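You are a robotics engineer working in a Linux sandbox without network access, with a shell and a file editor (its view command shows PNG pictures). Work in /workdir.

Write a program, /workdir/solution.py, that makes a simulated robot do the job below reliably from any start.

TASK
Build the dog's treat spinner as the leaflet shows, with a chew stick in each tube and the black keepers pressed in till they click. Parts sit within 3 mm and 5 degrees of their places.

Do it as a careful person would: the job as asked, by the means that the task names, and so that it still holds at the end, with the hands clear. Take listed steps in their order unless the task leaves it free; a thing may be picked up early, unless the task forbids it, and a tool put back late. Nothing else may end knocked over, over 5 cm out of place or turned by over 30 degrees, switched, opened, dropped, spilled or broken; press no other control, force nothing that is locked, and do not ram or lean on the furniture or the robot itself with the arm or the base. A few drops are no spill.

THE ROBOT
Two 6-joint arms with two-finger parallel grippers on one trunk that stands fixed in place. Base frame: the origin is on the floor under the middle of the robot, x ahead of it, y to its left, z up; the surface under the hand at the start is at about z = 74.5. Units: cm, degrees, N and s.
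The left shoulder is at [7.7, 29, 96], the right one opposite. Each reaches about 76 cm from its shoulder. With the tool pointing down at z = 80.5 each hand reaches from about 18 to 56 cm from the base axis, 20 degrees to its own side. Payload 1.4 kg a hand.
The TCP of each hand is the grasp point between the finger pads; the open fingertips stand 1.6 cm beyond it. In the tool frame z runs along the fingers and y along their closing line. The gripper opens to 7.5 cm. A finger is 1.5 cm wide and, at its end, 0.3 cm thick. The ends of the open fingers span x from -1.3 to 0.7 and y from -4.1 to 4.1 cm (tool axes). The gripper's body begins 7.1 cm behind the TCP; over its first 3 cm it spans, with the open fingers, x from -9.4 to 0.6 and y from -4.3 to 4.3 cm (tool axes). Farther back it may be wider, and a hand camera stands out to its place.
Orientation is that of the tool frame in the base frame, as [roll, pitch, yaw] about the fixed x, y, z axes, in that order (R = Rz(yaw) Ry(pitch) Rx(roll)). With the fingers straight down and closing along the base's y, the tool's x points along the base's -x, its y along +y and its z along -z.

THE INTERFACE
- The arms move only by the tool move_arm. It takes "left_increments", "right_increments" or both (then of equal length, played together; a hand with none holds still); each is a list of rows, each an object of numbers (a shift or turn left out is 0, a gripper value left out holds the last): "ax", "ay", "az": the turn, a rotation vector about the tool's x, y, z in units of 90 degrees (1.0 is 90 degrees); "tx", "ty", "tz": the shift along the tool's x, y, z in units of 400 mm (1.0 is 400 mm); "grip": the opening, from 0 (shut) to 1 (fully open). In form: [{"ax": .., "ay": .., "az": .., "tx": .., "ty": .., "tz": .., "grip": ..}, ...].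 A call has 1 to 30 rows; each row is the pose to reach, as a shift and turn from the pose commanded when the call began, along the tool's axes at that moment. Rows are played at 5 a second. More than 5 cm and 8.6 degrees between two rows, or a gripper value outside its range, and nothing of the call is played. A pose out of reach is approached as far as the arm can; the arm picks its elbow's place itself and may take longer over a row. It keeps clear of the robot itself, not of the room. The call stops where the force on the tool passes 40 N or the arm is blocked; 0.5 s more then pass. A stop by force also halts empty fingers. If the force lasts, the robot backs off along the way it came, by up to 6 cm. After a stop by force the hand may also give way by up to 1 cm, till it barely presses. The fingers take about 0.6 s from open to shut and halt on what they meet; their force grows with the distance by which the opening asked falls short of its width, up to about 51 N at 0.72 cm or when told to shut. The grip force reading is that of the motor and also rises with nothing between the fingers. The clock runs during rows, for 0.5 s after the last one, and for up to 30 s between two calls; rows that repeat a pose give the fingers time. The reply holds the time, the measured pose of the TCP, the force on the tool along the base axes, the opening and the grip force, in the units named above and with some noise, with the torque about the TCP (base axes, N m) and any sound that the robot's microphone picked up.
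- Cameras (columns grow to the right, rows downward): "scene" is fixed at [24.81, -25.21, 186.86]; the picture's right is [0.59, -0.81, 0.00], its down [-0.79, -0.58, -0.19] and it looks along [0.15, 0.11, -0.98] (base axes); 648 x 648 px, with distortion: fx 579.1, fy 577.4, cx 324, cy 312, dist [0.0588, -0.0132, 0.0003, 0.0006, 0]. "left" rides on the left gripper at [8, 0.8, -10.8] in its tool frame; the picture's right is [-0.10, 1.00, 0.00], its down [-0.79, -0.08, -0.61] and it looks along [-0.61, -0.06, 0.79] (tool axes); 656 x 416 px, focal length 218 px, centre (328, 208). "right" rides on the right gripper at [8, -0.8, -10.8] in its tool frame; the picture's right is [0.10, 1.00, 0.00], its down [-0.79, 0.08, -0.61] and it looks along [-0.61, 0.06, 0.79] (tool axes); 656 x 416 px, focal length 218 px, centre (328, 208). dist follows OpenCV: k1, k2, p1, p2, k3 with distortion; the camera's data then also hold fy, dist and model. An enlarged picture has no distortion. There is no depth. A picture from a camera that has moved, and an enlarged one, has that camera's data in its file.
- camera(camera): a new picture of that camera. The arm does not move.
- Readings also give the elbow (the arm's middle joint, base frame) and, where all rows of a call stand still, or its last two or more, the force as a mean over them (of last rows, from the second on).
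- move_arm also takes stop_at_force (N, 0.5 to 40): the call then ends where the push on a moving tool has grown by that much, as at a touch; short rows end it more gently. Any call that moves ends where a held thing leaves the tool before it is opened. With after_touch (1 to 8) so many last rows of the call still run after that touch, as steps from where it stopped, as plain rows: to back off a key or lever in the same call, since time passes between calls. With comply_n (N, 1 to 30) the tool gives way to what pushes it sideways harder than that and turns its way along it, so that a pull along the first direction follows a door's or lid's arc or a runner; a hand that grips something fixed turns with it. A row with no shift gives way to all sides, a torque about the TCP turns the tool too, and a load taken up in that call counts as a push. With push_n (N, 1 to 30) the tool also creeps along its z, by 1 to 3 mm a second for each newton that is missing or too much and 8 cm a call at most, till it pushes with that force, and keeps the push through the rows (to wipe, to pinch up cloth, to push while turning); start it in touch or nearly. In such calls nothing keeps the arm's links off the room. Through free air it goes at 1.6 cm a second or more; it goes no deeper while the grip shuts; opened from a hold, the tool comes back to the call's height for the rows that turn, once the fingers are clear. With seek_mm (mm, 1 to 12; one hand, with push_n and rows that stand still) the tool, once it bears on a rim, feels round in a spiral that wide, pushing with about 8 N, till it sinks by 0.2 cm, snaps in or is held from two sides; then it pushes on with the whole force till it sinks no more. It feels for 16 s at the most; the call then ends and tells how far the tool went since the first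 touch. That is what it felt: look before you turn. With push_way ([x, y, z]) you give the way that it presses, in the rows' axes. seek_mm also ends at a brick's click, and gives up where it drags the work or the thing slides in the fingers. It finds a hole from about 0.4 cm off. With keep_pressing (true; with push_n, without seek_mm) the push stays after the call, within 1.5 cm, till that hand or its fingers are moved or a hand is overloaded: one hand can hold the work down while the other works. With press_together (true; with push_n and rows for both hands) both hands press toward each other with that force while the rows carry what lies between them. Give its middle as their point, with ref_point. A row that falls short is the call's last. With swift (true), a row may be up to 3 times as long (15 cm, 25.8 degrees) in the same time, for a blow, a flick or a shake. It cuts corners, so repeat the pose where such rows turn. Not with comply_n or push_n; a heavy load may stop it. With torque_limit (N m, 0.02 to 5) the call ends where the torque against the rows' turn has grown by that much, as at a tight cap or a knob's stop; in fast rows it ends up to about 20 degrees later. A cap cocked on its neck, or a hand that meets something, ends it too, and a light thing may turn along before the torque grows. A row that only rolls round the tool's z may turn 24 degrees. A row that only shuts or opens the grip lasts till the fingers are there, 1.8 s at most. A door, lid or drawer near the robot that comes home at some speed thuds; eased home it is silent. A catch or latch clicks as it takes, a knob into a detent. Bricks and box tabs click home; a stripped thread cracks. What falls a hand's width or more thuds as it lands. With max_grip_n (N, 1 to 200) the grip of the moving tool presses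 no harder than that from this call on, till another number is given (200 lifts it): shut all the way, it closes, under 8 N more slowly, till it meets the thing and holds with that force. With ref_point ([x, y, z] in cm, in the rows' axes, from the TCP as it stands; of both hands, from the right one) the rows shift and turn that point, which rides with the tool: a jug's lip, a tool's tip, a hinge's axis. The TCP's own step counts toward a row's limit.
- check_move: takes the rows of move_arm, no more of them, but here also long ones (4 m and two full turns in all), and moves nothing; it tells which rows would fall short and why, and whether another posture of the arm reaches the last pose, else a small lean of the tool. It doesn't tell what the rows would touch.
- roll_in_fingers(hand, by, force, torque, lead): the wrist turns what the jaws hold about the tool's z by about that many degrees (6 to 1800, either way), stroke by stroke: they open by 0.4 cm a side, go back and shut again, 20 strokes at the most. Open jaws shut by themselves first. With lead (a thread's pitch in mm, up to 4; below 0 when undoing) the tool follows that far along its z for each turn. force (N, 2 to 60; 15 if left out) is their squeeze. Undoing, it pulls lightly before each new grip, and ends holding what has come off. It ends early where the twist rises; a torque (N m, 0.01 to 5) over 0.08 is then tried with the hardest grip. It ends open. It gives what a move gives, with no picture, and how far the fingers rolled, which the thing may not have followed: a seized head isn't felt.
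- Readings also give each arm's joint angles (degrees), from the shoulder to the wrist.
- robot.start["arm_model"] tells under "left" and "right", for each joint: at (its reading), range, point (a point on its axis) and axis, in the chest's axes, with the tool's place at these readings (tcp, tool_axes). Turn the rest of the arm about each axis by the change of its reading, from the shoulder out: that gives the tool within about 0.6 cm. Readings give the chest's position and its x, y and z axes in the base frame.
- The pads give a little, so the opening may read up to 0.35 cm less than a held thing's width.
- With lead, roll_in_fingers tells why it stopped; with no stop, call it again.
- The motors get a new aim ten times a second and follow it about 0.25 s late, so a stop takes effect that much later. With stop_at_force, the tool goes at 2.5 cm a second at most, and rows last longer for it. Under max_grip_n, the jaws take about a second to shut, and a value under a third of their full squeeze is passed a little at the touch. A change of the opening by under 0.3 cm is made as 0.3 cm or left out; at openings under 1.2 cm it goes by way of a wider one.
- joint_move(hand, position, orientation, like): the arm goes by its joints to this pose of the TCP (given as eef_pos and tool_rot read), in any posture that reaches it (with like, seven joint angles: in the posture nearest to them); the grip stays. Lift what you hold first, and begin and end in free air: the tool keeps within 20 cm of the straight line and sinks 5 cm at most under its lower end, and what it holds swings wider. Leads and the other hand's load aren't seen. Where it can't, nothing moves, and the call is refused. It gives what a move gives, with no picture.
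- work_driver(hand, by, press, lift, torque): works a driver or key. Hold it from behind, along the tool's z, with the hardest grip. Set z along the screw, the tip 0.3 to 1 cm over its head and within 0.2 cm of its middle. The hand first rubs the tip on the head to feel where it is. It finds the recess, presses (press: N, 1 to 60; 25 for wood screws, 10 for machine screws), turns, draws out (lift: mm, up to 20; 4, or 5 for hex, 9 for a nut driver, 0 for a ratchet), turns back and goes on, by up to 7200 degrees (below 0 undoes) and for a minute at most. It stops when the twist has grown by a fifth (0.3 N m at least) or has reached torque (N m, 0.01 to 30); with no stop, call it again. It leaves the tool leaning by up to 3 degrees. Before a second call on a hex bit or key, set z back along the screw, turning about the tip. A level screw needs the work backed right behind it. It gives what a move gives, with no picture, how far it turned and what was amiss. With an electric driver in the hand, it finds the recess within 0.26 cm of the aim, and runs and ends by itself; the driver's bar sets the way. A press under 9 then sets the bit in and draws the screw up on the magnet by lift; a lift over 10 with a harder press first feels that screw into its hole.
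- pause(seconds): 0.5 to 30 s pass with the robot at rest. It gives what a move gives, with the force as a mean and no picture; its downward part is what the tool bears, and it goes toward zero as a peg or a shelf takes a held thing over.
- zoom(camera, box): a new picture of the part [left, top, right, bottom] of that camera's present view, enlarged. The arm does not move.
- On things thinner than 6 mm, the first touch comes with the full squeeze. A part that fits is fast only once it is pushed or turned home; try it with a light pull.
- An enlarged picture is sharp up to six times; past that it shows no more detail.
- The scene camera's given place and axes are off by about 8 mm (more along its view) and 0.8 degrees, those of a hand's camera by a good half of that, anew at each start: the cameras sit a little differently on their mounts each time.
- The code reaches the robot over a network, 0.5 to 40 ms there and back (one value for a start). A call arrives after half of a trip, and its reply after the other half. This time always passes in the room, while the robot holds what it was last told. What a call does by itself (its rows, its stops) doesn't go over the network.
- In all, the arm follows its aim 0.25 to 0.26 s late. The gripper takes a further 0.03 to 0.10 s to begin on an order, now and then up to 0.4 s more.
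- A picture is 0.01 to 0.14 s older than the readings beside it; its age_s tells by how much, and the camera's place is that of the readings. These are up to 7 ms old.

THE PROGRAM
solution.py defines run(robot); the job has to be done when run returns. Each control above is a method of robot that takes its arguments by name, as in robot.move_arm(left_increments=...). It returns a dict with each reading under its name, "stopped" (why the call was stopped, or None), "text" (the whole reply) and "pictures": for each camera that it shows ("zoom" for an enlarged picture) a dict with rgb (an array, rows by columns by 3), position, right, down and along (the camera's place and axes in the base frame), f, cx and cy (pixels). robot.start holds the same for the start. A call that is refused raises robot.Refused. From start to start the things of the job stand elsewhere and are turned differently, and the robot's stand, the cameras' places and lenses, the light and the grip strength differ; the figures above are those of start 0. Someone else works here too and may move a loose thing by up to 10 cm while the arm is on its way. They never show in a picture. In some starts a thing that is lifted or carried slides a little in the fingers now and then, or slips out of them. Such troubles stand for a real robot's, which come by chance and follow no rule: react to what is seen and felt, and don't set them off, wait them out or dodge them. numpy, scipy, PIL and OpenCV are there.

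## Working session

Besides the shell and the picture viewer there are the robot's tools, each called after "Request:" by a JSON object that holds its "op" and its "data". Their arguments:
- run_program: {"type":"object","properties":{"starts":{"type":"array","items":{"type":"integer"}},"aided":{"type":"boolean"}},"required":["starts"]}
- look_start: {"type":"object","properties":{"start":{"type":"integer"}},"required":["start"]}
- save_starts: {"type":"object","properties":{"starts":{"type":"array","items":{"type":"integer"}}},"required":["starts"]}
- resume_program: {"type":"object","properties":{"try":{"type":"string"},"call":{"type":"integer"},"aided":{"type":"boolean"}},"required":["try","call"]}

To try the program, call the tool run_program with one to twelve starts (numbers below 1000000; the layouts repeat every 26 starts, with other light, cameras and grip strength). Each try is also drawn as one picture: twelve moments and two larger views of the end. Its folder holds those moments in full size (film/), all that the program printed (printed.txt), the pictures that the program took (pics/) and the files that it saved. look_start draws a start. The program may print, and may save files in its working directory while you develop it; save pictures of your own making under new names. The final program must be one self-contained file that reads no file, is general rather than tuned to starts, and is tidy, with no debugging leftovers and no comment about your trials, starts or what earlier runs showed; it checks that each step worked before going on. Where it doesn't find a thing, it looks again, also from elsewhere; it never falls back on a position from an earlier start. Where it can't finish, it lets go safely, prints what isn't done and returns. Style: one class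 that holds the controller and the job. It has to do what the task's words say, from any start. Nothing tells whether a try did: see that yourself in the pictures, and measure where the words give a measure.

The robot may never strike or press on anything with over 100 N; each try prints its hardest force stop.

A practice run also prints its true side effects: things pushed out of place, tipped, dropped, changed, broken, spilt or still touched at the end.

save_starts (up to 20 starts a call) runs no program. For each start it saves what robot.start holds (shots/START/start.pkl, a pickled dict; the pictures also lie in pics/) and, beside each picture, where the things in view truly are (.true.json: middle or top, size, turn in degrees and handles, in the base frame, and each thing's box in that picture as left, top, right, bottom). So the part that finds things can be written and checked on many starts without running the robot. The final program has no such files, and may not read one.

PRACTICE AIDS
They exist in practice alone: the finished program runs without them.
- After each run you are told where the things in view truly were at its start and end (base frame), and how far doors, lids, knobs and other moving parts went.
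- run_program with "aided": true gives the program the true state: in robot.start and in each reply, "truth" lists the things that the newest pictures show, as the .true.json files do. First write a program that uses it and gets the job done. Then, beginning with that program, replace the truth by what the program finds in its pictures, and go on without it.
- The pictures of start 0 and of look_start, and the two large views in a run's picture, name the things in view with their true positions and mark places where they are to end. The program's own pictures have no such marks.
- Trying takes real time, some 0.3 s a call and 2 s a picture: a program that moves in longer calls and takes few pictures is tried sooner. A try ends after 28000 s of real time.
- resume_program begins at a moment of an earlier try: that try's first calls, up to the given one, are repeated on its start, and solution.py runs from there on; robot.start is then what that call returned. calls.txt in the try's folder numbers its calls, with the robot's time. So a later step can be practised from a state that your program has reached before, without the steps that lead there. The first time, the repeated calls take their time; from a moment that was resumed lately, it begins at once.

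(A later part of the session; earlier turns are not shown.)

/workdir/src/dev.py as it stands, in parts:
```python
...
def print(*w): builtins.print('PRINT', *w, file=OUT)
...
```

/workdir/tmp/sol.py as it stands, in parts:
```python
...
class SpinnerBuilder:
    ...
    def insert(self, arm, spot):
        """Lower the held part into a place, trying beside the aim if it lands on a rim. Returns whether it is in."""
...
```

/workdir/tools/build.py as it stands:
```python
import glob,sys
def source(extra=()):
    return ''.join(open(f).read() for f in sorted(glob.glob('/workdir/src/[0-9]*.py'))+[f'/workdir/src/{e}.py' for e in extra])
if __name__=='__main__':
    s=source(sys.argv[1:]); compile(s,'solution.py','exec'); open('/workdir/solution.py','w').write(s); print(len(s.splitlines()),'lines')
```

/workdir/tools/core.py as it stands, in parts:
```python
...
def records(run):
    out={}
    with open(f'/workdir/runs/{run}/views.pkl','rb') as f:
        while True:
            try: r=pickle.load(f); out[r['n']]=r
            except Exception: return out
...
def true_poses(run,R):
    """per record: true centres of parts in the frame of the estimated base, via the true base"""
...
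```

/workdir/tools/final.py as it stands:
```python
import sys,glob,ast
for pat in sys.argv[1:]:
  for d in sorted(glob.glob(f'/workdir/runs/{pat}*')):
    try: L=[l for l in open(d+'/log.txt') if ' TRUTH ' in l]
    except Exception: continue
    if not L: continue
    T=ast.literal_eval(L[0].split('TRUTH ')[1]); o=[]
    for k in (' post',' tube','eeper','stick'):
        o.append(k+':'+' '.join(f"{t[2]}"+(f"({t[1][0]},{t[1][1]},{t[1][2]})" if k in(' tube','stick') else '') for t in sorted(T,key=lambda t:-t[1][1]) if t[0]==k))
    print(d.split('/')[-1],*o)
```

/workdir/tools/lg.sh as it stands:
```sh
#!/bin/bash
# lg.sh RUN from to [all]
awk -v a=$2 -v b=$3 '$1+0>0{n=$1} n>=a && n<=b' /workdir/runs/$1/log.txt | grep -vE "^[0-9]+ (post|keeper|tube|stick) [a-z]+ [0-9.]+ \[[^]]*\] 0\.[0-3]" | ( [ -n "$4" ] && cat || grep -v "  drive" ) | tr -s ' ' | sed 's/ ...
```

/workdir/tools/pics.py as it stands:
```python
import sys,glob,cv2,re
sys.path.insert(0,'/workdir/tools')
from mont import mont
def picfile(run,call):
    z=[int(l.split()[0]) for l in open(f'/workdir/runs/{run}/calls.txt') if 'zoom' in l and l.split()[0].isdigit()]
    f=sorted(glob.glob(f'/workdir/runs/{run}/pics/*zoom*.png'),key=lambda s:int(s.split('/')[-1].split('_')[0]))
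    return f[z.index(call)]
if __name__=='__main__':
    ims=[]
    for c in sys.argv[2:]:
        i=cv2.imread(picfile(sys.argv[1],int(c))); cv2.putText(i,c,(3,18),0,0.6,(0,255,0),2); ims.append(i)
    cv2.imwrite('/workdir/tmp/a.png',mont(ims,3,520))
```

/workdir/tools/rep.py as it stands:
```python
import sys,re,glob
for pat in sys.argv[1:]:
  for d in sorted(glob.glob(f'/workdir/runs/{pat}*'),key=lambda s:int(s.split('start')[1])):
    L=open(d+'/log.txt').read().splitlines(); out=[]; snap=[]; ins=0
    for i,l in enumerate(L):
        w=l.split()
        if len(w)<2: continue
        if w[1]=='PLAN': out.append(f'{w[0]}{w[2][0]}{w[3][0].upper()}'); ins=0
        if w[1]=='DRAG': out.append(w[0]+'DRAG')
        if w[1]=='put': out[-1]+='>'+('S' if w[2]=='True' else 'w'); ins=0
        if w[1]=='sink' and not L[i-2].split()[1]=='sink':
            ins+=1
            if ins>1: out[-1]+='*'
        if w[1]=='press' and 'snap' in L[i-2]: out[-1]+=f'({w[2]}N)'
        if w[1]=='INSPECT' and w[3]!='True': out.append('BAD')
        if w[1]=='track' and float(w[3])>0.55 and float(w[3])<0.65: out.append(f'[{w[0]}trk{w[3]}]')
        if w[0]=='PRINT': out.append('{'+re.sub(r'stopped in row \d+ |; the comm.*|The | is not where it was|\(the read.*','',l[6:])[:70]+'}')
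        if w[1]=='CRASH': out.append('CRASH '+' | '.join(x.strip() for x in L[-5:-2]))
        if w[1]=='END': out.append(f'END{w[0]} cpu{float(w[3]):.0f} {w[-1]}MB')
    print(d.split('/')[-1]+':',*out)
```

```bash
cd /workdir; python3 tools/rep.py 021; python3 tools/final.py 021; for s in 10 11 12 15; do echo $s; grep -E " (swing|centre|INSPECT stick|PLAN stick)" runs/021_start$s/log.txt | tr -s ' ' | awk '{ if ($2=="swing") printf "%s:%s/%s ", $1,$3,$(NF-1); else if ($2=="centre") {$2=""; printf "%s ", $0} else printf "\n%s %s %s ", $1,$2,$4 }'; echo; done
```

```text
021_start10: [83trk0.57] 83pL>S 115pL>S 146pL [149trk0.6]>S 176pL>S 207tR>w 229tL>S 263tR>w 285tL>S 319tR>S 353kR>S(14N) 391kL>S(14N) 433kL>w 454kL>S(14N) {keeper.} 549kL>S(14N) 586sL>S 633sL>S 687sR>S {spinner is built.} END775 cpu118 647MB
021_start11: 42pR>w 63pR>S 95pL>w 123pR {Stopped: there is no clear way} 130pR>S*********** 285pL>w 313pR {Stopped: there is no clear way} 320pR>S 352pL>w 375pL>w 403pL>S 439tR>w 462tR>S 495tR>S 528tR>S 561kR>S(14N) 595kL>w [620trk0.6] 620kR>S(17N) 677kR>w 698kL>w 723kR>S(14N) 766kL>w 788kL>w 813kL>S**(17N) 890sR>S 938sR>S 985sR>S [1020trk0.63] 1028sR>S [1064trk0.64] {spinner is built.} END1106 cpu151 636MB
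021_start12: 45pR>S 75pL>w 103pL>S 136pL>S 168pR>w 191pL>S 223tR>S {Stopped: (right hand): the held thing left the tool} {tube.} 245tR>w 268tL>S 301tR>S 336tR>S 369kL>w 391kR>S(17N) 438kR>w 459kL>w 485kR>S(20N) 527kL>w 549kL>S {Stopped: (left hand): the held thing left the tool} {keeper.} 617kL>w 640kL>S(14N) 676kR>w 697kR>w 719kL>S(14N) 756sR>S 798sR>S 849sR>S BAD 903sR [907trk0.64] 919sR {Not in place, counting from the left: stick 3} END969 cpu188 674MB
021_start14: 42pR>w 64pR>S** 120pL>w 150pL>S 186pR>w 207pL>w 235pL>S* 281pL {Stopped: row 1 steps farther than a row can; nothing moved} 288pL {Stopped: row 1 steps farther than a row can; nothing moved} 292pL {Stopped: row 1 steps farther than a row can; nothing moved} 298pL {Stopped: row 1 steps farther than a row can; nothing moved} 305pL {post.} {Stopped: row 1 steps farther than a row can; nothing moved} {Stopped: row 1 steps farther than a row can; nothing moved} {Stopped: row 1 steps farther than a row can; nothing moved} {Stopped: row 1 steps farther than a row can; nothing moved} {Stopped: row 1 steps farther than a row can; nothing moved} {Stopped: row 1 steps farther than a row can; nothing moved} {Stopped: row 1 steps farther than a row can; nothing moved} {Stopped: row 1 steps farther than a row can; nothing moved} {Not in place, counting from the left: post 1, tube 1, tube 2, tube 3, } END354 cpu60 641MB
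021_start15: 42pR>S 72pR>S 102pL>w 124pL>w 153pL>S* 203pL>w 225pL>S 258tR>S 291tR>S 324tR>w [345trk0.56] 345tR>S 381kR>S(14N) 417kR>w 438kL>w 464kL>w 490kR>S(17N) 527kL>w 549kL>w 570kL>w 594kL>S(17N) 653kL>w 677kL>S(14N) 719sR [723trk0.63]>S [763trk0.59] 771sR [774trk0.58]>S 826sR [829trk0.62]>S [882trk0.61] {spinner is built.} END902 cpu147 639MB
021_start10  post:0 0 0 0  tube:0(55.6,13.7,84.6) 1(55.6,7.5,84.6) 1(55.7,1.3,84.6) eeper:0 0 0 0 stick:0(55.5,13.7,86.1) 1(55.7,7.4,86.1) 1(55.6,1.2,86.1)
021_start11  post:0 0 0 0  tube:1(50.7,-6.3,84.6) 1(50.7,-12.5,84.6) 0(50.7,-18.8,84.6) eeper:0 0 0 0 stick:1(50.8,-6.3,86.1) 1(50.8,-12.5,86.1) 0(50.7,-18.7,86.1)
021_start12  post:0 0 0 0  tube:1(50.7,3.7,84.6) 2(50.6,-2.5,84.6) 4(50.9,-8.8,84.7) eeper:0 0 0 0 stick:1(50.8,3.6,86.1) 2(50.8,-2.7,86.1) 4(50.4,-8.7,86.1)
021_start14  post:90 0 0 0  tube:0(55.9,-31.4,80.0) 0(56.0,-47.9,80.0) 90(37.4,-55.1,76.4) eeper:90 90 90 90 stick:0(38.2,-28.5,80.1) 0(38.2,-35.5,80.1) 0(38.2,-42.5,80.1)
021_start15  post:0 0 0 0  tube:3(50.6,-1.3,84.7) 0(50.7,-7.4,84.6) 0(50.7,-13.7,84.6) eeper:0 0 0 0 stick:3(50.9,-1.6,86.1) 0(50.7,-6.9,86.1) 0(50.7,-13.7,86.1)
10
378  [0.05] 414  [-0.09] 417  [-0.09] 420  [-0.] 477  [0.] 573  [0.02] 
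586 PLAN left 613  [-0.01 -0.07] 616  [ 0. -0.07] 619  [-0.02 0.03] 
625 INSPECT True 627:0.85/-0.75 629:0.84/-0. 631:0.84/-0.73 633:0.82/-0.74 
633 PLAN left 661  [0.15 0.14] 664  [0.15 0.13] 667  [0.08 0.12] 670  [0.07 0.05] 
679 INSPECT True 681:0.81/0.18 683:0.81/-1.14 685:0.8/0.78 687:0.76/0. 
687 PLAN right 715  [-0.05 -0.13] 718  [-0.02 -0.11] 721  [0.18 0.02] 724  [ 0.11 -0.03] 
733 INSPECT True 735:0.86/-1.97 737:0.86/-1.97 739:0.86/-1.99 741:0.86/-1.99 
744 INSPECT True 746:0.81/-1.08 748:0.82/-1.13 750:0.82/-1.15 752:0.82/-1.14 
755 INSPECT True 757:0.84/-0.81 759:0.82/-0.86 761:0.82/-0.89 763:0.81/-0.91 
766 INSPECT True 768:0.82/0.05 770:0.79/-0. 772:0.81/0.07 774:0.8/0.05 
11
582  [0.05] 644  [0.01] 747  [0.21] 750  [0.08] 753  [-0.06] 856  [-0.02] 
890 PLAN right 918  [-0.38 -0.05] 921  [-0.04 0.07] 924  [ 0.03 -0.01] 
930 INSPECT True 932:0.86/0. 934:0.85/0. 936:0.86/-0.4 938:0.86/0. 
938 PLAN right 965  [-0.21 -0. ] 968  [-0.07 0.02] 971  [0.01 0.03] 
977 INSPECT True 979:0.78/-0.73 981:0.8/0. 983:0.8/-0.71 985:0.8/-0.74 
985 PLAN right 1014  [-0.02 0.02] 
1020 INSPECT True 1022:0.81/-4.22 1024:0.83/-2.82 1026:0.79/-1.3 1028:0.82/-4.76 
1028 PLAN right 1055  [0.14 0.1 ] 1058  [-0.02 0.05] 
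1064 INSPECT True 1066:0.79/-1.26 1068:0.76/-1. 1070:0.75/-0.96 1072:0.79/-1.15 
1075 INSPECT True 1077:0.79/-0.99 1079:0.81/-1.01 1081:0.83/-1.16 1083:0.83/-1.12 
1086 INSPECT True 1088:0.78/0.11 1090:0.79/-0. 1092:0.78/0. 1094:0.78/0. 
1097 INSPECT True 1099:0.84/-0.51 1101:0.84/-0.46 1103:0.83/-0.55 1105:0.84/-0.51 
12
415  [0.17] 418  [0.14] 421  [0.09] 424  [0.04] 509  [-0.11] 512  [-0.01] 663  [-0.] 743  [0.01] 
756 PLAN right 784  [ 0.05 -0.02] 
790 INSPECT True 792:0.84/-0.41 794:0.81/-0.35 796:0.83/-0.37 798:0.82/-0.34 
798 PLAN right 826  [-0.03 -0.06] 829  [ 0.14 -0.01] 832  [-0.08 -0.08] 835  [ 0.01 -0.04] 
841 INSPECT True 843:0.81/0.41 845:0.8/1.63 847:0.82/0.01 849:0.83/-0.39 
849 PLAN right 876  [0.01 0.09] 879  [0.02 0.09] 882  [-0.18 0.07] 885  [0.06 0.03] 
892 INSPECT False 
895 INSPECT True 897:0.92/-1.05 899:0.92/-2.09 901:0.9/-6.47 903:0.9/-7.54 
903 PLAN right 
911 INSPECT True 913:0.82/-3.42 915:0.81/-2.83 917:0.83/-7.09 919:0.83/-3.1 
919 PLAN right 
926 INSPECT True 928:0.81/-4.58 930:0.82/-4.31 932:0.84/-2.98 934:0.81/-6.33 
937 INSPECT True 939:0.82/0. 941:0.79/1.4 943:0.82/-0.57 945:0.82/0.57 
948 INSPECT True 950:0.84/-6.39 952:0.83/-2.94 954:0.84/0. 956:0.85/-4.6 
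960 INSPECT True 962:0.82/0.33 964:0.82/0.33 966:0.82/0. 968:0.82/0.34 
15
404  [0.05] 513  [0.05] 618  [0.04] 700  [-0.08] 703  [-0.11] 706  [0.] 
719 PLAN right 748  [ 0. -0.16] 751  [ 0.07 -0.14] 754  [ 0.04 -0.14] 757  [0.05 0.02] 
763 INSPECT True 765:0.8/0.52 767:0.78/0. 769:0.81/3.62 771:0.82/1.62 
771 PLAN right 800  [-0.01 -0.12] 803  [ 0.05 -0.11] 806  [ 0.05 -0.11] 809  [-0.01 -0.07] 
818 INSPECT True 820:0.72/0. 822:0.73/0.01 824:0.71/0. 826:0.69/-0. 
826 PLAN right 854  [-0.01 0.01] 
860 INSPECT True 862:0.84/-0.59 864:0.83/-0.58 866:0.84/-0.59 868:0.83/-0.58 
871 INSPECT True 873:0.85/-0.62 875:0.83/-0.64 877:0.85/-0.63 879:0.83/-0.64 
882 INSPECT True 884:0.78/1.9 886:0.81/1.81 888:0.77/1.86 890:0.81/1.88 
893 INSPECT True 895:0.7/-0.82 897:0.69/-0.83 899:0.69/-0.82 901:0.72/-0.82 
```

```bash
cd /workdir && tools/lg.sh 021_start14 268 312 1; sed -n '281,292p' runs/021_start14/calls.txt | cut -c1-250
```

```text
268 drive l 1 t349 [-1.73 3.09 8.67] err [-0.07 0.04 0.11 -0.25 0.08 0.12] F [-0.6 0.6 -0.4]
268 sink 0.72 0 [-0.08 0.01 0.83] [-0.6 0.6 -0.4]
269 drive l 1 t349 [-1.76 3.05 8.24] err [-0.1 0. 0.11 -0.26 0.09 0.01] F [-1.1 -0.7 0.]
269 sink 0.28 0 [-0.11 -0.03 0.39] [-1.1 -0.7 0.]
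270 drive l 1 t350 [-1.76 3.12 8.] err [-0.09 0.07 0.31 -0.18 -0.01 -0.04] F [-3.9 1.8 6.1]
270 sink -0.15 0 [-0.09 0.04 0.16] [-3.9 1.8 6.1]
271 drive l 1 t351 [-1.72 3.09 8.09] err [-0.05 0.05 0.14 -0.19 -0.01 -0.05] F [-0.1 0.4 1.6]
271 sink 0.11 0 [-0.05 0.02 0.25] [-0.1 0.4 1.6]
274 hold [0.94 0.95] 0.86 [0.02 -0.01 -0.02 -0.08 0.46 -0.01]
274 in [-0.27 0. 0.25 -0.02 0.41 -0.07]
275 grip 3.81 3.81 0.1 F [-2.2 1.9 0.1]
276 drive l 4 t354 [-1.47 2.97 11.69] err [0.14 0.03 0.11 0. 0. 0.1] F [-0.7 0. -0.2]
278 drive l 32 t361 [-19.4 60.82 40.93] err [-0.1 0.16 0.02 -0.24 -0.08 0.17] F [0.7 0.6 -0.1]
279 drive r 27 t367 [-6.61 6.04 16.6] err [-0.16 0.08 0.13 0.25 -0.26 -0.1] F [-0.3 1.5 -0.1]
281 track post 0.91 [0.07 0.01 -0.05 0.11 -0.02 -0.]
281 INSPECT post True [0.93 0.93] [0.07 0.01 -0.05 0.11 -0.02 -0.]
281 PLAN post left 9.6 4.0 [-3.81 48.11 0.23] z [-0.06 0.01 -1.] x [0.08 -1. -0.01] [[0. 0.4 -2.]]
282 drive r 25 t374 [-19.86 -46.48 42.08] err [0.17 -0.02 -0.19 -0.2 -0.22 -0.] F [-0.1 -1.5 1.7]
PRINT Stopped: row 1 steps farther than a row can; nothing moved
286 grip 6.63 6.63 0.1 F [-0.6 -0.8 0.5]
288 drive l 34 t386 [-67.73 39.65 58.97] err [-35.06 -7.94 2.94 63.41 -23.77 -28.1] F [1.5 -0.6 -1.4]
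288 PLAN post left 9.8 4.0 [-3.81 48.11 0.23] z [-0.08 0.35 -0.93] x [-0.06 0.93 0.35] [[0. 0.4 0.]]
PRINT Stopped: row 1 steps farther than a row can; nothing moved
291 grip 7.2299999999999995 7.23 0.1 F [-0.1 0.1 0.]
292 drive l 18 t391 [-68.04 39.77 58.93] err [-0.26 0.09 -0.02 0.92 -0.3 -0.46] F [1.5 -1.5 -1.4]
292 PLAN post left 10.0 4.0 [-3.81 48.11 0.23] z [-0.09 0.5 -0.86] x [0.04 -0.86 -0.51] [[0. 0.4 3.]]
PRINT Stopped: row 1 steps farther than a row can; nothing moved
296 grip 6.63 6.63 0.0 F [1.7 -0.6 -1.4]
298 drive l 39 t397 [-68.66 40.05 59.82] err [-0.93 -0.2 1.5 -5.4 -2.17 4.23] F [1.5 0.2 -1.9]
298 PLAN post left 10.0 4.0 [-3.81 48.11 0.23] z [-0.06 0.01 -1.] x [-0.08 1. 0.01] [[0. 0.4 -3.8]]
PRINT Stopped: row 1 steps farther than a row can; nothing moved
303 grip 6.63 6.63 0.0 F [-1. 1.2 1.6]
305 drive l 50 t406 [-66.89 41.69 57.09] err [-0.37 0.02 0.04 -0.01 -0.56 -0.06] F [1.3 -0.4 -0.6]
305 PLAN post left 10.4 4.0 [-3.81 48.11 0.23] z [-0.06 0.01 -1.] x [0.08 -1. -0.01] [[0. 0.4 -3.8]]
307 drive l 45 t410 [-60.37 47.37 51.] err [-57.08 3.58 45.82 -130.77 62.15 89.2] F [0.7 0. -0.7]
309 track post 0.0 [0. 0. 0. 0. 0. 0.]
309 track post 0.0 [0. 0. 0. 0. 0. 0.]
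PRINT The post is not where it was.
PRINT Stopped: row 1 steps farther than a row can; nothing moved
312 grip 6.63 6.63 0.1 F [1. 0.1 -1.5]
281 367.2 s zoom
282 373.6 s move_arm
283 377.2 s move_arm
284 378.7 s pause
285 379.6 s move_arm
286 385.2 s move_arm
287 386.2 s move_arm
288 388.7 s pause
289 389.9 s move_arm
290 390.6 s move_arm
291 393.1 s move_arm
292 394.7 s pause
```

```bash
cd /workdir && cat > tmp/st.py <<'E'
import sys; sys.path.insert(0,'/workdir/tools')
from core import *
np.set_printoptions(precision=2,suppress=True,sign=' ',floatmode='fixed')
run,a,b=sys.argv[1],int(sys.argv[2]),int(sys.argv[3])
R=records(run); TP=true_poses(run,R)
for n,r in R.items():
    if a<=n<=b:
        h=[p for p in r['parts'] if p[4]]
        o=[(k,p,t) for k,p,t in TP[n] if k in('stick','tube') and abs(p[0])<3 and abs(p[1])<9]
        print(n,'est',h[0][2][:3,3] if h else '',h[0][2][:2,2]*57 if h else '',' | '.join(f"{k[0]}{p} {t['tilt']}" for k,p,t in o if not h or abs(p[1]-h[0][2][1,3])<3))
E
python3 tmp/st.py 021_start15 745 820; tools/lg.sh 021_start15 797 816 1
```

```text
748 est [  0.01   6.11  10.96] [ 0.01  0.44] t[-0.01  6.19  9.30] 1 | s[-0.01  5.99 11.10] 4
751 est [  0.07   6.14  10.98] [-0.01  0.98] t[-0.01  6.19  9.30] 1 | s[  0.09   5.99  11.10] 4
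754 est [  0.04   6.15  10.93] [ 0.19  1.18] t[-0.01  6.18  9.30] 1 | s[-0.01  5.98 11.00] 4
757 est [  0.05   6.31  10.93] [ 0.07  1.18] t[-0.01  6.18  9.30] 1 | s[-0.01  6.18 11.10] 4
763 est   t[-0.12  6.19  9.40] 4 | s[  0.18   5.89  10.80] 4 | t[-0.02 -0.01  9.30] 0 | t[-0.02 -6.21  9.30] 0
765 est   t[-0.02  6.19  9.30] 2 | s[  0.18   5.89  10.80] 2 | t[-0.02 -0.01  9.30] 0 | t[-0.02 -6.21  9.30] 0
767 est   t[-0.12  6.18  9.30] 2 | s[  0.18   5.88  10.80] 2 | t[-0.02 -0.02  9.30] 0 | t[-0.02 -6.22  9.30] 0
769 est   t[-0.12  6.18  9.40] 4 | s[  0.18   5.88  10.80] 4 | t[-0.02 -0.02  9.30] 0 | t[-0.02 -6.22  9.30] 0
771 est   t[-0.12  6.18  9.40] 3 | s[  0.18   5.88  10.80] 3 | t[-0.02 -0.02  9.30] 0 | t[-0.02 -6.22  9.30] 0
774 est   t[-0.12  6.19  9.30] 3 | s[  0.18   5.89  10.80] 3 | t[-0.02 -0.01  9.30] 0 | t[-0.02 -6.21  9.30] 0
780 est [-12.53 -28.00   8.30] [-0.30  0.98] 
784 est [  0.01   0.20  20.95] [-0.69 -0.29] t[-0.02 -0.01  9.30] 0 | s[  0.08   0.19  20.90] 1
788 est [-0.14 -0.08 19.52] [-0.07  0.19] t[-0.02 -0.01  9.30] 0 | s[-0.02 -0.11 19.50] 0
800 est [-0.08 -0.16 11.18] [-0.11  0.09] t[-0.05  0.07  9.40] 1 | s[-0.05  0.27 11.10] 5
803 est [-0.02 -0.15 11.28] [-0.14 -0.04] t[-0.06  0.06  9.40] 1 | s[  0.04   0.26  11.10] 5
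806 est [-0.01 -0.16 11.28] [-0.11 -0.00] t[-0.05  0.06  9.40] 1 | s[  0.05   0.26  11.10] 5
809 est [-0.07 -0.12 11.20] [-0.03 -0.12] t[-0.06  0.06  9.40] 1 | s[  0.04   0.26  11.00] 5
812 est [-0.05 -0.00 11.19] [ 0.03 -0.01] t[-0.05  0.16  9.40] 1 | s[  0.05   0.36  11.10] 5
818 est   t[-0.15  6.17  9.40] 3 | s[  0.15   5.87  10.80] 3 | t[-0.05  0.07  9.30] 1 | s[-0.05  0.57 10.80] 1 | t[-0.05 -6.23  9.30] 0
820 est   t[-0.14  6.17  9.40] 3 | s[  0.16   5.87  10.80] 3 | t[-0.04  0.07  9.30] 1 | s[-0.04  0.57 10.80] 1 | t[-0.04 -6.23  9.30] 0
797 drive r 1 t977 [-0.09 -0.68 16.01] err [-0.06 0. 0.02 -0.19 0.04 0.11] F [-2. 0.6 -0.5]
797 sink 0.29 0 [-0.07 -0.03 0.31] [-2. 0.6 -0.5]
800 hold [0.91 0.91] 0.69 [-0.01 0. -0. 0.01 0.2 0.01]
800 centre [-0.01 -0.12]
801 drive r 2 t978 [-0.07 -0.72 16.13] err [-0.05 -0.05 0.09 -0.1 -0.05 0.04] F [-0.2 -0.9 0.8]
803 hold [0.92 0.89] 0.53 [-0. 0. 0. 0. -0.06 0.]
803 centre [0.05 -0.11]
804 drive r 2 t979 [-0.04 -0.79 16.14] err [0. -0.16 0.09 -0.09 -0.06 0.03] F [-0.5 -0.7 0.9]
806 hold [0.92 0.91] 0.53 [-0.01 0. -0. 0. 0.16 0.]
806 centre [0.05 -0.11]
807 drive r 2 t980 [-0.08 -0.71 16.1] err [0.01 -0.17 0.04 -0.08 0.09 0.05] F [1.3 -0.2 0.1]
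809 hold [0.92 0.83] 0.53 [0.01 -0. 0.01 -0.01 -0.15 -0.]
809 centre [-0.01 -0.07]
810 drive r 2 t981 [-0.08 -0.64 16.06] err [-0.03 -0.14 0.01 -0.08 0.08 0.05] F [-0.6 -0.4 0.1]
812 hold [0.92 0.65] 0.52 [0. -0. 0.01 -0.01 0.01 -0.]
812 in [0.01 0.04 0.24 0.01 0.02 -0.47]
813 grip 3.9000000000000004 3.89 0.0 F [-1.7 -0.8 -0.8]
814 drive r 4 t985 [0. -0.63 19.65] err [0.01 -0.02 -0.06 -0.09 0.24 0.09] F [0.5 0. -1.2]
815 drive r 1 t986 [0.03 -0.73 20.65] err [0.03 -0.12 -0.02 0.03 0.31 -0.15] F [-0.3 0.2 -1.]
816 drive r 19 t990 [-3.24 -1.75 21.58] err [0.06 0.08 0.11 -0.02 0.12 -0.13] F [1.2 1.2 1.1]
```

```bash
cd /workdir && tools/lg.sh 021_start15 780 797 1 | grep -v "  drive"; tools/lg.sh 021_start15 719 747 | head -30
```

```text
780 hold [0.93 0.79] 0.54 [0.01 -0. 0.01 -0.01 -0.57 -0.]
780 hold [0.93 0.79] 0.53 [0.03 0. 0.01 0.03 -0.9 0.02]
780 hold [0.93 0.79] 0.53 [0.03 0. 0.01 0.03 -0.9 0.02]
780 hold [0.93 0.79] 0.53 [0.03 0. 0.01 0.03 -0.9 0.02]
780 put True [-0.02 -0.01 10.8] [0. 0. 1.] tool z [0. 0.51 -0.86]
782 drive r 39 t965 [0.06 -0.51 25.89] err [0.04 -0.01 0.21 -0.21 0.02 0.03] F [-0.7 0.7 -0.2]
784 hold [0.89 0.86] 0.45 [0.01 -0. 0. -0. -0.29 -0.]
784 hold [0.89 0.86] 0.45 [0.01 0. 0.01 0.01 -0.33 0.01]
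784 hold [0.89 0.86] 0.45 [0.01 0. 0.01 0.01 -0.33 0.01]
784 hold [0.89 0.86] 0.45 [0.01 0. 0.01 0.01 -0.33 0.01]
785 drive r 4 t966 [-0.09 -0.59 24.56] err [-0.09 0.03 0.11 -0.2 -0.01 0.13] F [0. -0.1 1.]
788 hold [0.91 0.91] 0.62 [0. 0. -0. 0. -0.03 0.]
788 hold [0.91 0.91] 0.92 [-0.24 -0.03 -0.29 0.35 -5. 0.29]
789 drive r 3 t968 [-0.07 -0.72 23.86] err [-0.06 -0.03 -0.22 -0.24 0.37 -0.1] F [-4.3 0. -1.4]
790 drive r 2 t969 [-0.07 -0.73 23.22] err [-0.04 -0.04 -0.12 -0.25 0.43 -0.08] F [-2. 0.6 -0.9]
790 sink 7.65 0 [-0.11 -0.08 7.52] [-2. 0.6 -0.9]
791 drive r 3 t970 [-0.06 -0.76 22.04] err [-0.03 -0.07 -0.05 -0.25 0.37 -0.04] F [1.6 0.4 -0.1]
791 sink 6.4 0 [-0.09 -0.12 6.35] [1.6 0.4 -0.1]
792 drive r 3 t971 [-0.12 -0.81 20.83] err [-0.09 -0.12 -0. -0.26 0.32 -0.1] F [1.1 0.5 -0.7]
792 sink 5.15 0 [-0.14 -0.17 5.14] [1.1 0.5 -0.7]
793 drive r 3 t972 [-0.11 -0.8 19.68] err [-0.09 -0.11 0.09 -0.17 0.19 -0.12] F [-2.7 -0.2 -0.3]
793 sink 3.9 0 [-0.12 -0.15 3.98] [-2.7 -0.2 -0.3]
794 drive r 3 t974 [-0.11 -0.73 18.4] err [-0.09 -0.04 0.06 -0.18 0.06 0.06] F [1.3 0.1 0.2]
794 sink 2.65 0 [-0.1 -0.08 2.7] [1.3 0.1 0.2]
795 drive r 3 t975 [-0.07 -0.8 17.17] err [-0.05 -0.11 0.09 -0.19 0. 0.] F [-0.7 -0.6 0.]
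795 sink 1.4 0 [-0.05 -0.15 1.48] [-0.7 -0.6 0.]
796 drive r 3 t976 [-0.11 -0.7 16.04] err [-0.08 -0.01 0.2 -0.2 -0.05 0.04] F [-0.3 0. 0.2]
796 sink 0.15 0 [-0.07 -0.05 0.34] [-0.3 0. 0.2]
797 drive r 1 t977 [-0.09 -0.68 16.01] err [-0.06 0. 0.02 -0.19 0.04 0.11] F [-2. 0.6 -0.5]
797 sink 0.29 0 [-0.07 -0.03 0.31] [-2. 0.6 -0.5]
719 track keeper 0.89 [-0.11 -0. 0.09 -0.02 -0.6 0.03]
719 INSPECT keeper True [0.97 0.94] [-0.11 -0. 0.09 -0.02 -0.6 0.03]
719 PLAN stick right 6.8 2.0 [-12.49 -21.04 4.78] z [0.14 -0.49 -0.86] x [0.23 -0.83 0.51] [[0. 0. 4.2]]
723 track stick 0.63 [-0.01 0.01 0. -0.02 -0.01 0.]
726 grip 0 1.75 17.9 F [0.4 -0.3 -0.2]
729 hold [0.89 0.91] 0.52 [0.01 0. 0.01 0.02 -0.55 0.01]
729 hold [0.89 0.91] 0.52 [0.02 0. 0.02 0.13 -0.73 0.08]
729 hold [0.89 0.91] 0.53 [0.01 0. 0.03 0.22 -0.78 0.13]
729 hold [0.89 0.91] 0.88 [0.13 0.01 0.25 0.24 2.73 0.15]
729 put True [0.05 6.21 10.8] [0. 0. 1.] tool z [0.01 0.46 -0.89]
733 hold [0.87 0.76] 0.85 [0. 0. 0. 0.01 -0.07 0.]
737 hold [0.86 0.78] 0.93 [-0.01 0.01 0. 0.1 0.05 0.06]
739 sink 7.65 0 [-0. -0.07 7.65] [4.4 0.8 1.8]
740 sink 6.4 0 [-0.03 -0.13 6.26] [4.9 2.3 0.5]
741 sink 5.15 0 [-0.04 -0.04 5.03] [2.5 1.1 -0.4]
742 sink 3.9 0 [0.02 -0.13 3.74] [2.1 -0.1 1.4]
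743 sink 2.65 0 [0.02 -0.04 2.7] [1.6 0.3 0.5]
744 sink 1.4 0 [0.02 -0.05 1.42] [-1.4 -1. 0.6]
745 sink 0.15 0 [-0. -0.09 0.1] [-2.7 -0.3 -0.3]
```

```bash
cd /workdir && tools/lg.sh 021_start11 95 175 1 | cut -c1-150; cat tmp/th.py; python3 tmp/th.py 021_start11 130 285 | cut -c1-150
```

```text
95 track post 0.86 [-0.03 -0.01 0.04 -0.06 -0.59 -0.38]
95 INSPECT post True [0.95 0.93] [-0.03 -0.01 0.04 -0.06 -0.59 -0.38]
95 PLAN post left 12.0 4.0 [-15.37 31.56 1.76] z [0.69 0.23 -0.69] x [-0.59 -0.39 -0.71] [[0. 0.4 1.5]]
96 drive r 17 t131 [-20.59 -41.71 42.73] err [-0.26 -0.22 0.06 0.06 -0.19 -0.35] F [-0.6 1.2 -2.]
97 drive l 23 t136 [-17.87 31.14 6.13] err [-0.22 0.06 0.23 0.04 0.3 -0.02] F [0.6 -2.2 -0.2]
99 track post 0.84 [-0.02 -0.05 0.04 0.46 -0.26 0.52]
100 drive l 2 t138 [-17.76 31.08 6.11] err [-0.09 0.07 0.19 0.07 -0.06 -0.06] F [0.2 0. 0.]
101 drive l 4 t140 [-17.42 30.76 2.49] err [0.07 0.17 0.04 0.12 0.1 -0.03] F [-0.5 -0.8 1.2]
102 grip 0 3.9 51.4 F [-0.6 -0.4 1.3]
103 drive l 4 t143 [-17.78 31.06 5.73] err [-0.1 0.06 -0.18 0.17 0.26 -0.09] F [0.4 0.1 -1.5]
105 hold [0.92 0.] 0.85 [0.16 0. -0.03 0.41 0.17 0.1]
105 put False [-4. 20.75 6.2] [0. 0. 1.] tool z [-0.01 -0.86 -0.5]
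106 drive l 23 t149 [-3.98 22. 11.45] err [-0.06 -0.09 -0.08 0.43 -0.17 0.] F [-1.9 -0.1 -0.3]
108 hold [0.95 0.89] 0.86 [-0.01 0.01 -0. 0.19 0.06 -0.12]
109 drive l 5 t150 [-3.86 22.11 10.06] err [0.11 0.05 -0.09 0.47 -0.19 -0.03] F [0.9 -0.7 0.4]
112 hold [0.92 0.89] 0.89 [0.01 -0.01 0.02 0.1 0.18 0.01]
113 drive l 2 t152 [-3.99 22.01 9.88] err [-0.02 -0.07 -0.08 0.44 -0.13 -0.] F [1. 0. 0.4]
114 drive l 2 t152 [-3.98 22.01 9.07] err [-0.01 -0.07 -0.14 0.44 -0.02 0.03] F [-1.6 0.1 0.2]
114 sink 1.15 0 [-0. -0. 1.] [-1.6 0.1 0.2]
115 drive l 1 t153 [-4.03 22.03 8.68] err [-0.06 -0.04 -0.1 0.33 -0.07 0.02] F [0.3 -1.3 0.]
115 sink 0.73 0 [-0.04 0. 0.62] [0.3 -1.3 0.]
116 drive l 1 t154 [-4.04 22.12 8.23] err [-0.07 0.05 -0.13 0.32 0.18 0.09] F [-1.6 0.5 -0.1]
116 sink 0.3 0 [-0.09 0.1 0.16] [-1.6 0.5 -0.1]
119 hold [0.95 0.9] 0.93 [0. -0. 0. -0.03 0.07 0.04]
119 in [-0.07 0.03 -0.12 0.31 0.13 0.03]
120 grip 6.0 6.0 0.0 F [-1.8 -0.2 0.6]
121 drive l 4 t157 [-3.93 22.09 11.66] err [0.06 0. -0.09 0. -0.2 0.05] F [2.9 0.2 -1.6]
123 track post 0.95 [-0.05 0. -0.14 -0.17 -0.2 -0.12]
123 PLAN post right 6.4 1.8 [-4.12 20.78 6.24] z [0.5 0. -0.87] x [-0.87 0. -0.5] [[-1. 0. 0.]]
124 drive l 27 t166 [-19.24 65.6 41.03] err [0.1 -0.01 -0.02 -0.36 -0.2 0.13] F [1.8 -0.2 1.7]
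125 drive r 5 t167 [-20.71 -41.8 47.67] err [-0.14 -0.15 -0.05 -0.15 -0.27 -0.12] F [-0.1 0.9 -1.8]
126 drive r 5 t169 [-20.83 -41.8 52.57] err [-0.16 -0.04 -0.11 -0.05 -0.08 -0.1] F [-0.7 0.7 -3.9]
127 drive r 2 t170 [-20.87 -41.92 53.57] err [-0.04 -0.13 0.01 0. -0. -0.1] F [-0.7 1.4 -3.5]
PRINT Stopped: there is no clear way
129 grip 8.1 7.5 0.0 F [1. -0.8 1.4]
130 drive r 2 t174 [-20.9 -41.94 54.02] err [-0.02 -0.03 0.01 -0.27 -0.29 -0.] F [0.2 1.2 -2.4]
130 PLAN post right 7.7 4.0 [-4.12 20.78 6.24] z [0. 0.64 -0.76] x [-0. -0.76 -0.64] [[0. 0. 3.]]
132 drive r 34 t183 [-4.25 20.15 13.47] err [-0.12 0.02 -0.04 0.1 -0.19 -0.08] F [1.2 1.2 0.3]
134 track post 0.91 [0.02 0.05 0.02 0.2 0. -0.22]
135 drive r 2 t185 [-4.22 20.11 13.38] err [-0.09 -0.06 -0.17 -0.33 0.04 0.] F [1.4 0.1 0.2]
136 drive r 4 t187 [-4.21 20.03 10.29] err [-0.04 -0.14 0.18 -0.1 -0.16 -0.13] F [0.1 -0.5 0.5]
137 grip 0 3.97 51.2 F [2.3 1.7 2.9]
138 drive r 4 t190 [-4.3 20.12 13.57] err [-0.14 -0.05 -0.03 -0.08 -0.2 -0.15] F [-2.7 -0.8 -1.6]
140 hold [0.91 0.] 0.65 [-0.08 -0.07 0.18 0.58 3.07 -1.02]
140 hold [0.91 0.] 0.78 [-0.05 -0.05 0.67 -0.54 1.98 -2.28]
140 hold [0.91 0.] 0.78 [-0.05 -0.05 0.67 -0.54 1.98 -2.28]
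140 hold [0.91 0.] 0.79 [-0.05 -0.05 0.67 -0.52 1.96 -2.26]
140 put True [-0.02 -3.13 6.8] [0. 0. 1.] tool z [0.01 0.67 -0.74]
141 drive r 14 t193 [-0.12 -4.32 14.87] err [0.11 -0.06 0.01 -0.35 -0.13 -0.08] F [0.4 0.4 -0.1]
143 hold [0.9 0.95] 0.84 [0.09 0.01 -0.08 -0.15 1.27 0.02]
144 drive r 5 t195 [-0.14 -4.41 12.93] err [-0.02 -0.1 -0.15 -0.48 0.28 0.05] F [1.6 -0.1 0.8]
147 hold [0.88 0.95] 0.76 [0. 0.01 -0.01 -0.13 0.35 0.04]
148 drive r 2 t196 [-0.16 -4.46 12.74] err [-0.06 -0.13 -0.11 -0.39 0.3 0.17] F [1.2 1. -0.7]
149 drive r 2 t197 [-0.08 -4.28 12.33] err [0.03 0.04 0.21 -0.02 0.08 0.14] F [1.9 -1.1 3.2]
149 sink 1.15 0 [0.01 0.03 1.35] [1.9 -1.1 3.2]
150 drive r 1 t198 [-0.07 -4.28 12.25] err [0.05 0.06 0.55 0.88 0.07 -0.23] F [2.3 -1.7 6.6]
150 sink 0.72 0 [0.03 0.2 1.29] [2.3 -1.7 6.6]
151 drive r 14 t201 [-0.11 -4.43 12.19] err [0.21 0.44 0.46 1.69 -0.64 0.12] F [-2.9 0.4 0.5]
151 sink 1.29 4 [-0. -0.18 1.21] [-2.9 0.4 0.5]
152 drive r 3 t202 [-0.12 -4.3 12.19] err [-0.01 0.03 0.5 0.5 0.13 0.17] F [4.4 -1.6 7.4]
152 sink 0.72 0 [-0.04 0.1 1.22] [4.4 -1.6 7.4]
153 drive r 1 t203 [-0.04 -4.27 12.34] err [0.07 0.05 0.2 0.29 0.09 0.3] F [-3.2 0.5 -1.]
153 sink 1.17 0 [0.05 0.09 1.37] [-3.2 0.5 -1.]
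154 drive r 3 t204 [-0.02 -4.3 13.62] err [-0. -0.02 -0.15 0.01 0.07 -0.13] F [0.3 -0.4 -0.5]
155 drive r 3 t205 [-0.22 -4.51 13.03] err [-0.12 0.01 -0.03 0.21 0.31 0.19] F [3.1 -0.5 -0.6]
158 hold [0.84 0.96] 0.76 [-0. 0.01 -0.02 -0.19 0.21 0.02]
159 drive r 2 t206 [-0.1 -4.49 12.89] err [-0.03 0.05 0.03 0.16 0.05 -0.09] F [-2.4 -0.1 -0.4]
160 drive r 2 t207 [-0.08 -4.51 12.26] err [0. 0.03 0.14 0.13 -0.1 -0.13] F [-2.2 0.3 0.3]
160 sink 1.15 0 [0.02 0.05 1.31] [-2.2 0.3 0.3]
161 drive r 1 t208 [-0.14 -4.38 12.15] err [-0.05 0.16 0.47 0.66 0.02 -0.03] F [2.4 -1.7 5.4]
161 sink 0.72 0 [-0.07 0.28 1.21] [2.4 -1.7 5.4]
162 drive r 14 t212 [-0.11 -4.57 12.12] err [0.19 0.52 0.49 1.96 -0.78 0.32] F [-2.8 0.5 1.3]
162 sink 1.21 4 [-0.01 -0.05 1.16] [-2.8 0.5 1.3]
163 drive r 3 t213 [-0.2 -4.42 12.08] err [-0.12 0.11 0.4 0.52 -0.18 0.36] F [-2.4 -0.5 4.4]
163 sink 0.72 0 [-0.1 0.2 1.13] [-2.4 -0.5 4.4]
164 drive r 1 t213 [-0.15 -4.36 12.22] err [-0.07 0.17 0.17 0.41 -0.24 0.19] F [-3. -0.2 -0.1]
164 sink 1.08 0 [-0.04 0.25 1.27] [-3. -0.2 -0.1]
165 drive r 3 t214 [-0.03 -4.39 13.73] err [0.11 -0.02 -0.01 -0.06 0.23 -0.1] F [-1.2 -0.1 -0.6]
166 drive r 3 t216 [-0. -4.12 13.31] err [0.09 0.02 0.25 0.36 -0.23 0.18] F [-0.7 0.3 0.1]
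169 hold [0.87 0.95] 0.77 [0.01 0.01 -0.01 -0.2 -0.11 0.06]
169 hold [0.87 0.95] 0.77 [0.02 0.02 -0.02 -0.3 -0.14 0.11]
169 hold [0.87 0.95] 0.54 [0.06 -0.03 -0.18 0.21 -2.22 0.27]
169 hold [0.87 0.95] 0.54 [0.06 -0.03 -0.18 0.21 -2.22 0.27]
170 drive r 2 t217 [-0.13 -4.03 12.82] err [-0.01 0.04 -0.02 0.05 0.25 0.13] F [2.1 -0.2 -0.6]
171 drive r 2 t218 [-0.23 -4.04 12.39] err [-0.09 0.04 0.28 0.2 -0.08 -0.03] F [3.4 -1.2 5.]
171 sink 1.15 0 [-0.09 0.07 1.44] [3.4 -1.2 5.]
172 drive r 1 t219 [-0.25 -3.99 12.29] err [-0.11 0.1 0.63 0.73 0.06 -0.02] F [2.8 -2.4 8.7]
172 sink 0.72 0 [-0.13 0.22 1.36] [2.8 -2.4 8.7]
173 drive r 14 t222 [-0.17 -4.19 12.3] err [0.19 0.45 0.52 2.03 -0.7 -0.17] F [-4.6 2.5 2.8]
173 sink 1.36 4 [-0.04 -0.1 1.35] [-4.6 2.5 2.8]
174 drive r 3 t223 [-0.24 -3.95 12.3] err [-0.11 0.13 0.62 0.51 -0.06 -0.43] F [1.4 -2.6 9.7]
174 sink 0.72 0 [-0.1 0.23 1.36] [1.4 -2.6 9.7]
175 drive r 2 t224 [-0.19 -3.96 12.41] err [-0.06 0.12 0.13 0.09 -0.13 -0.26] F [-1.4 -1.1 1.]
175 sink 1.31 0 [-0.04 0.15 1.46] [-1.4 -1.1 1.]
import sys; sys.path.insert(0,'/workdir/tools')
from core import *
np.set_printoptions(precision=2,suppress=True)
run=sys.argv[1]; R=records(run); c=np.r_[centre(int(run.split('start')[1])%26),75.3]
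for n,r in R.items():
    held=[p for p in r['parts'] if p[4]]
    if int(sys.argv[2])<=n<=int(sys.argv[3]) and held:
        h=held[0]; T=[t for t in r['truth'] if KIND.get(t['name'])==h[0]]
        t=min(T,key=lambda t:np.linalg.norm(t['centre']-c-h[2][:3,3]))
        print(n,'est',h[2][:3,3],'axis',h[2][:2,2]*57,'true',t['centre']-c,t['tilt'],'err',h[2][:3,3]-t['centre']+c)
140 est [-4.18 20.59  9.67] axis [-0.16 -0.18] true [-4.1 20.9  9.3] 1 err [-0.08 -0.31  0.37]
143 est [-0.05 -2.91 10.76] axis [-0.11 -0.13] true [ 0.1 -3.1 10.9] 2 err [-0.15  0.19 -0.14]
147 est [-0.22 -3.14  8.76] axis [0.42 0.45] true [-0.1 -3.2  8.9] 2 err [-0.12  0.06 -0.14]
158 est [-0.19 -3.27  8.8 ] axis [ 0.51 -0.22] true [-0.1 -3.4  8.9] 3 err [-0.09  0.13 -0.1 ]
169 est [ 0.08 -2.98  9.2 ] axis [-0.24 -0.34] true [ 0.2 -3.2  9.3] 3 err [-0.12  0.22 -0.1 ]
180 est [-0.14 -2.96  8.98] axis [ 0.33 -0.02] true [ 0.  -3.1  9.1] 2 err [-0.14  0.14 -0.12]
191 est [-0.44 -3.2   8.91] axis [0.04 0.1 ] true [-0.3 -3.4  9. ] 2 err [-0.14  0.2  -0.09]
202 est [ 0.37 -3.27  8.99] axis [-0.2   0.32] true [ 0.5 -3.5  9.1] 1 err [-0.13  0.23 -0.11]
213 est [-0.26 -3.25  8.96] axis [-0.07  0.01] true [-0.1 -3.8  9.1] 1 err [-0.16  0.55 -0.14]
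223 est [ 0.04 -2.97  8.75] axis [ 0.14 -0.1 ] true [ 0.2 -3.5  8.8] 1 err [-0.16  0.53 -0.05]
234 est [-0.33 -2.91  8.8 ] axis [ 0.27 -0.18] true [-0.2 -3.4  8.9] 1 err [-0.13  0.49 -0.1 ]
245 est [ 0.21 -3.11  9.02] axis [-0.36 -0.04] true [ 0.3 -3.7  9.1] 1 err [-0.09  0.59 -0.08]
256 est [-0.1  -3.11  9.01] axis [ 0.17 -0.22] true [ 0.  -3.7  9.1] 3 err [-0.1   0.59 -0.09]
266 est [-0.24 -3.08  8.72] axis [ 0.08 -0.1 ] true [-0.2 -3.3  8.7] 2 err [-0.04  0.22  0.02]
279 est [-0.14 -2.84  7.23] axis [-0.66 -0.46] true [-0.1 -3.   7.2] 1 err [-0.04  0.16  0.03]
```

```bash
cd /workdir && cat tools/show.py; python3 tools/show.py 021_start15 784z 788z; cp tmp/a.png tmp/b.png; python3 tools/show.py 021_start11 147z 169z
```

```text
import sys; sys.path.insert(0,'/workdir/tools')
from core import *
run=sys.argv[1]; R=records(run); ims=[]
for a in sys.argv[2:]:
    n=int(a.rstrip('wz')); r=R[min(k for k in R if k>=n)]; b,arm=world(run,r); o=overlay(b,getview(run,r))
    for i in (o[:1] if a[-1]=='w' else o[1:] if a[-1]=='z' else o): cv2.putText(i,a,(3,18),0,0.6,(0,255,0),2); ims.append(i)
save('a',mont(ims,2 if len(ims)<5 else 3,656 if len(ims)<5 else 520))
```

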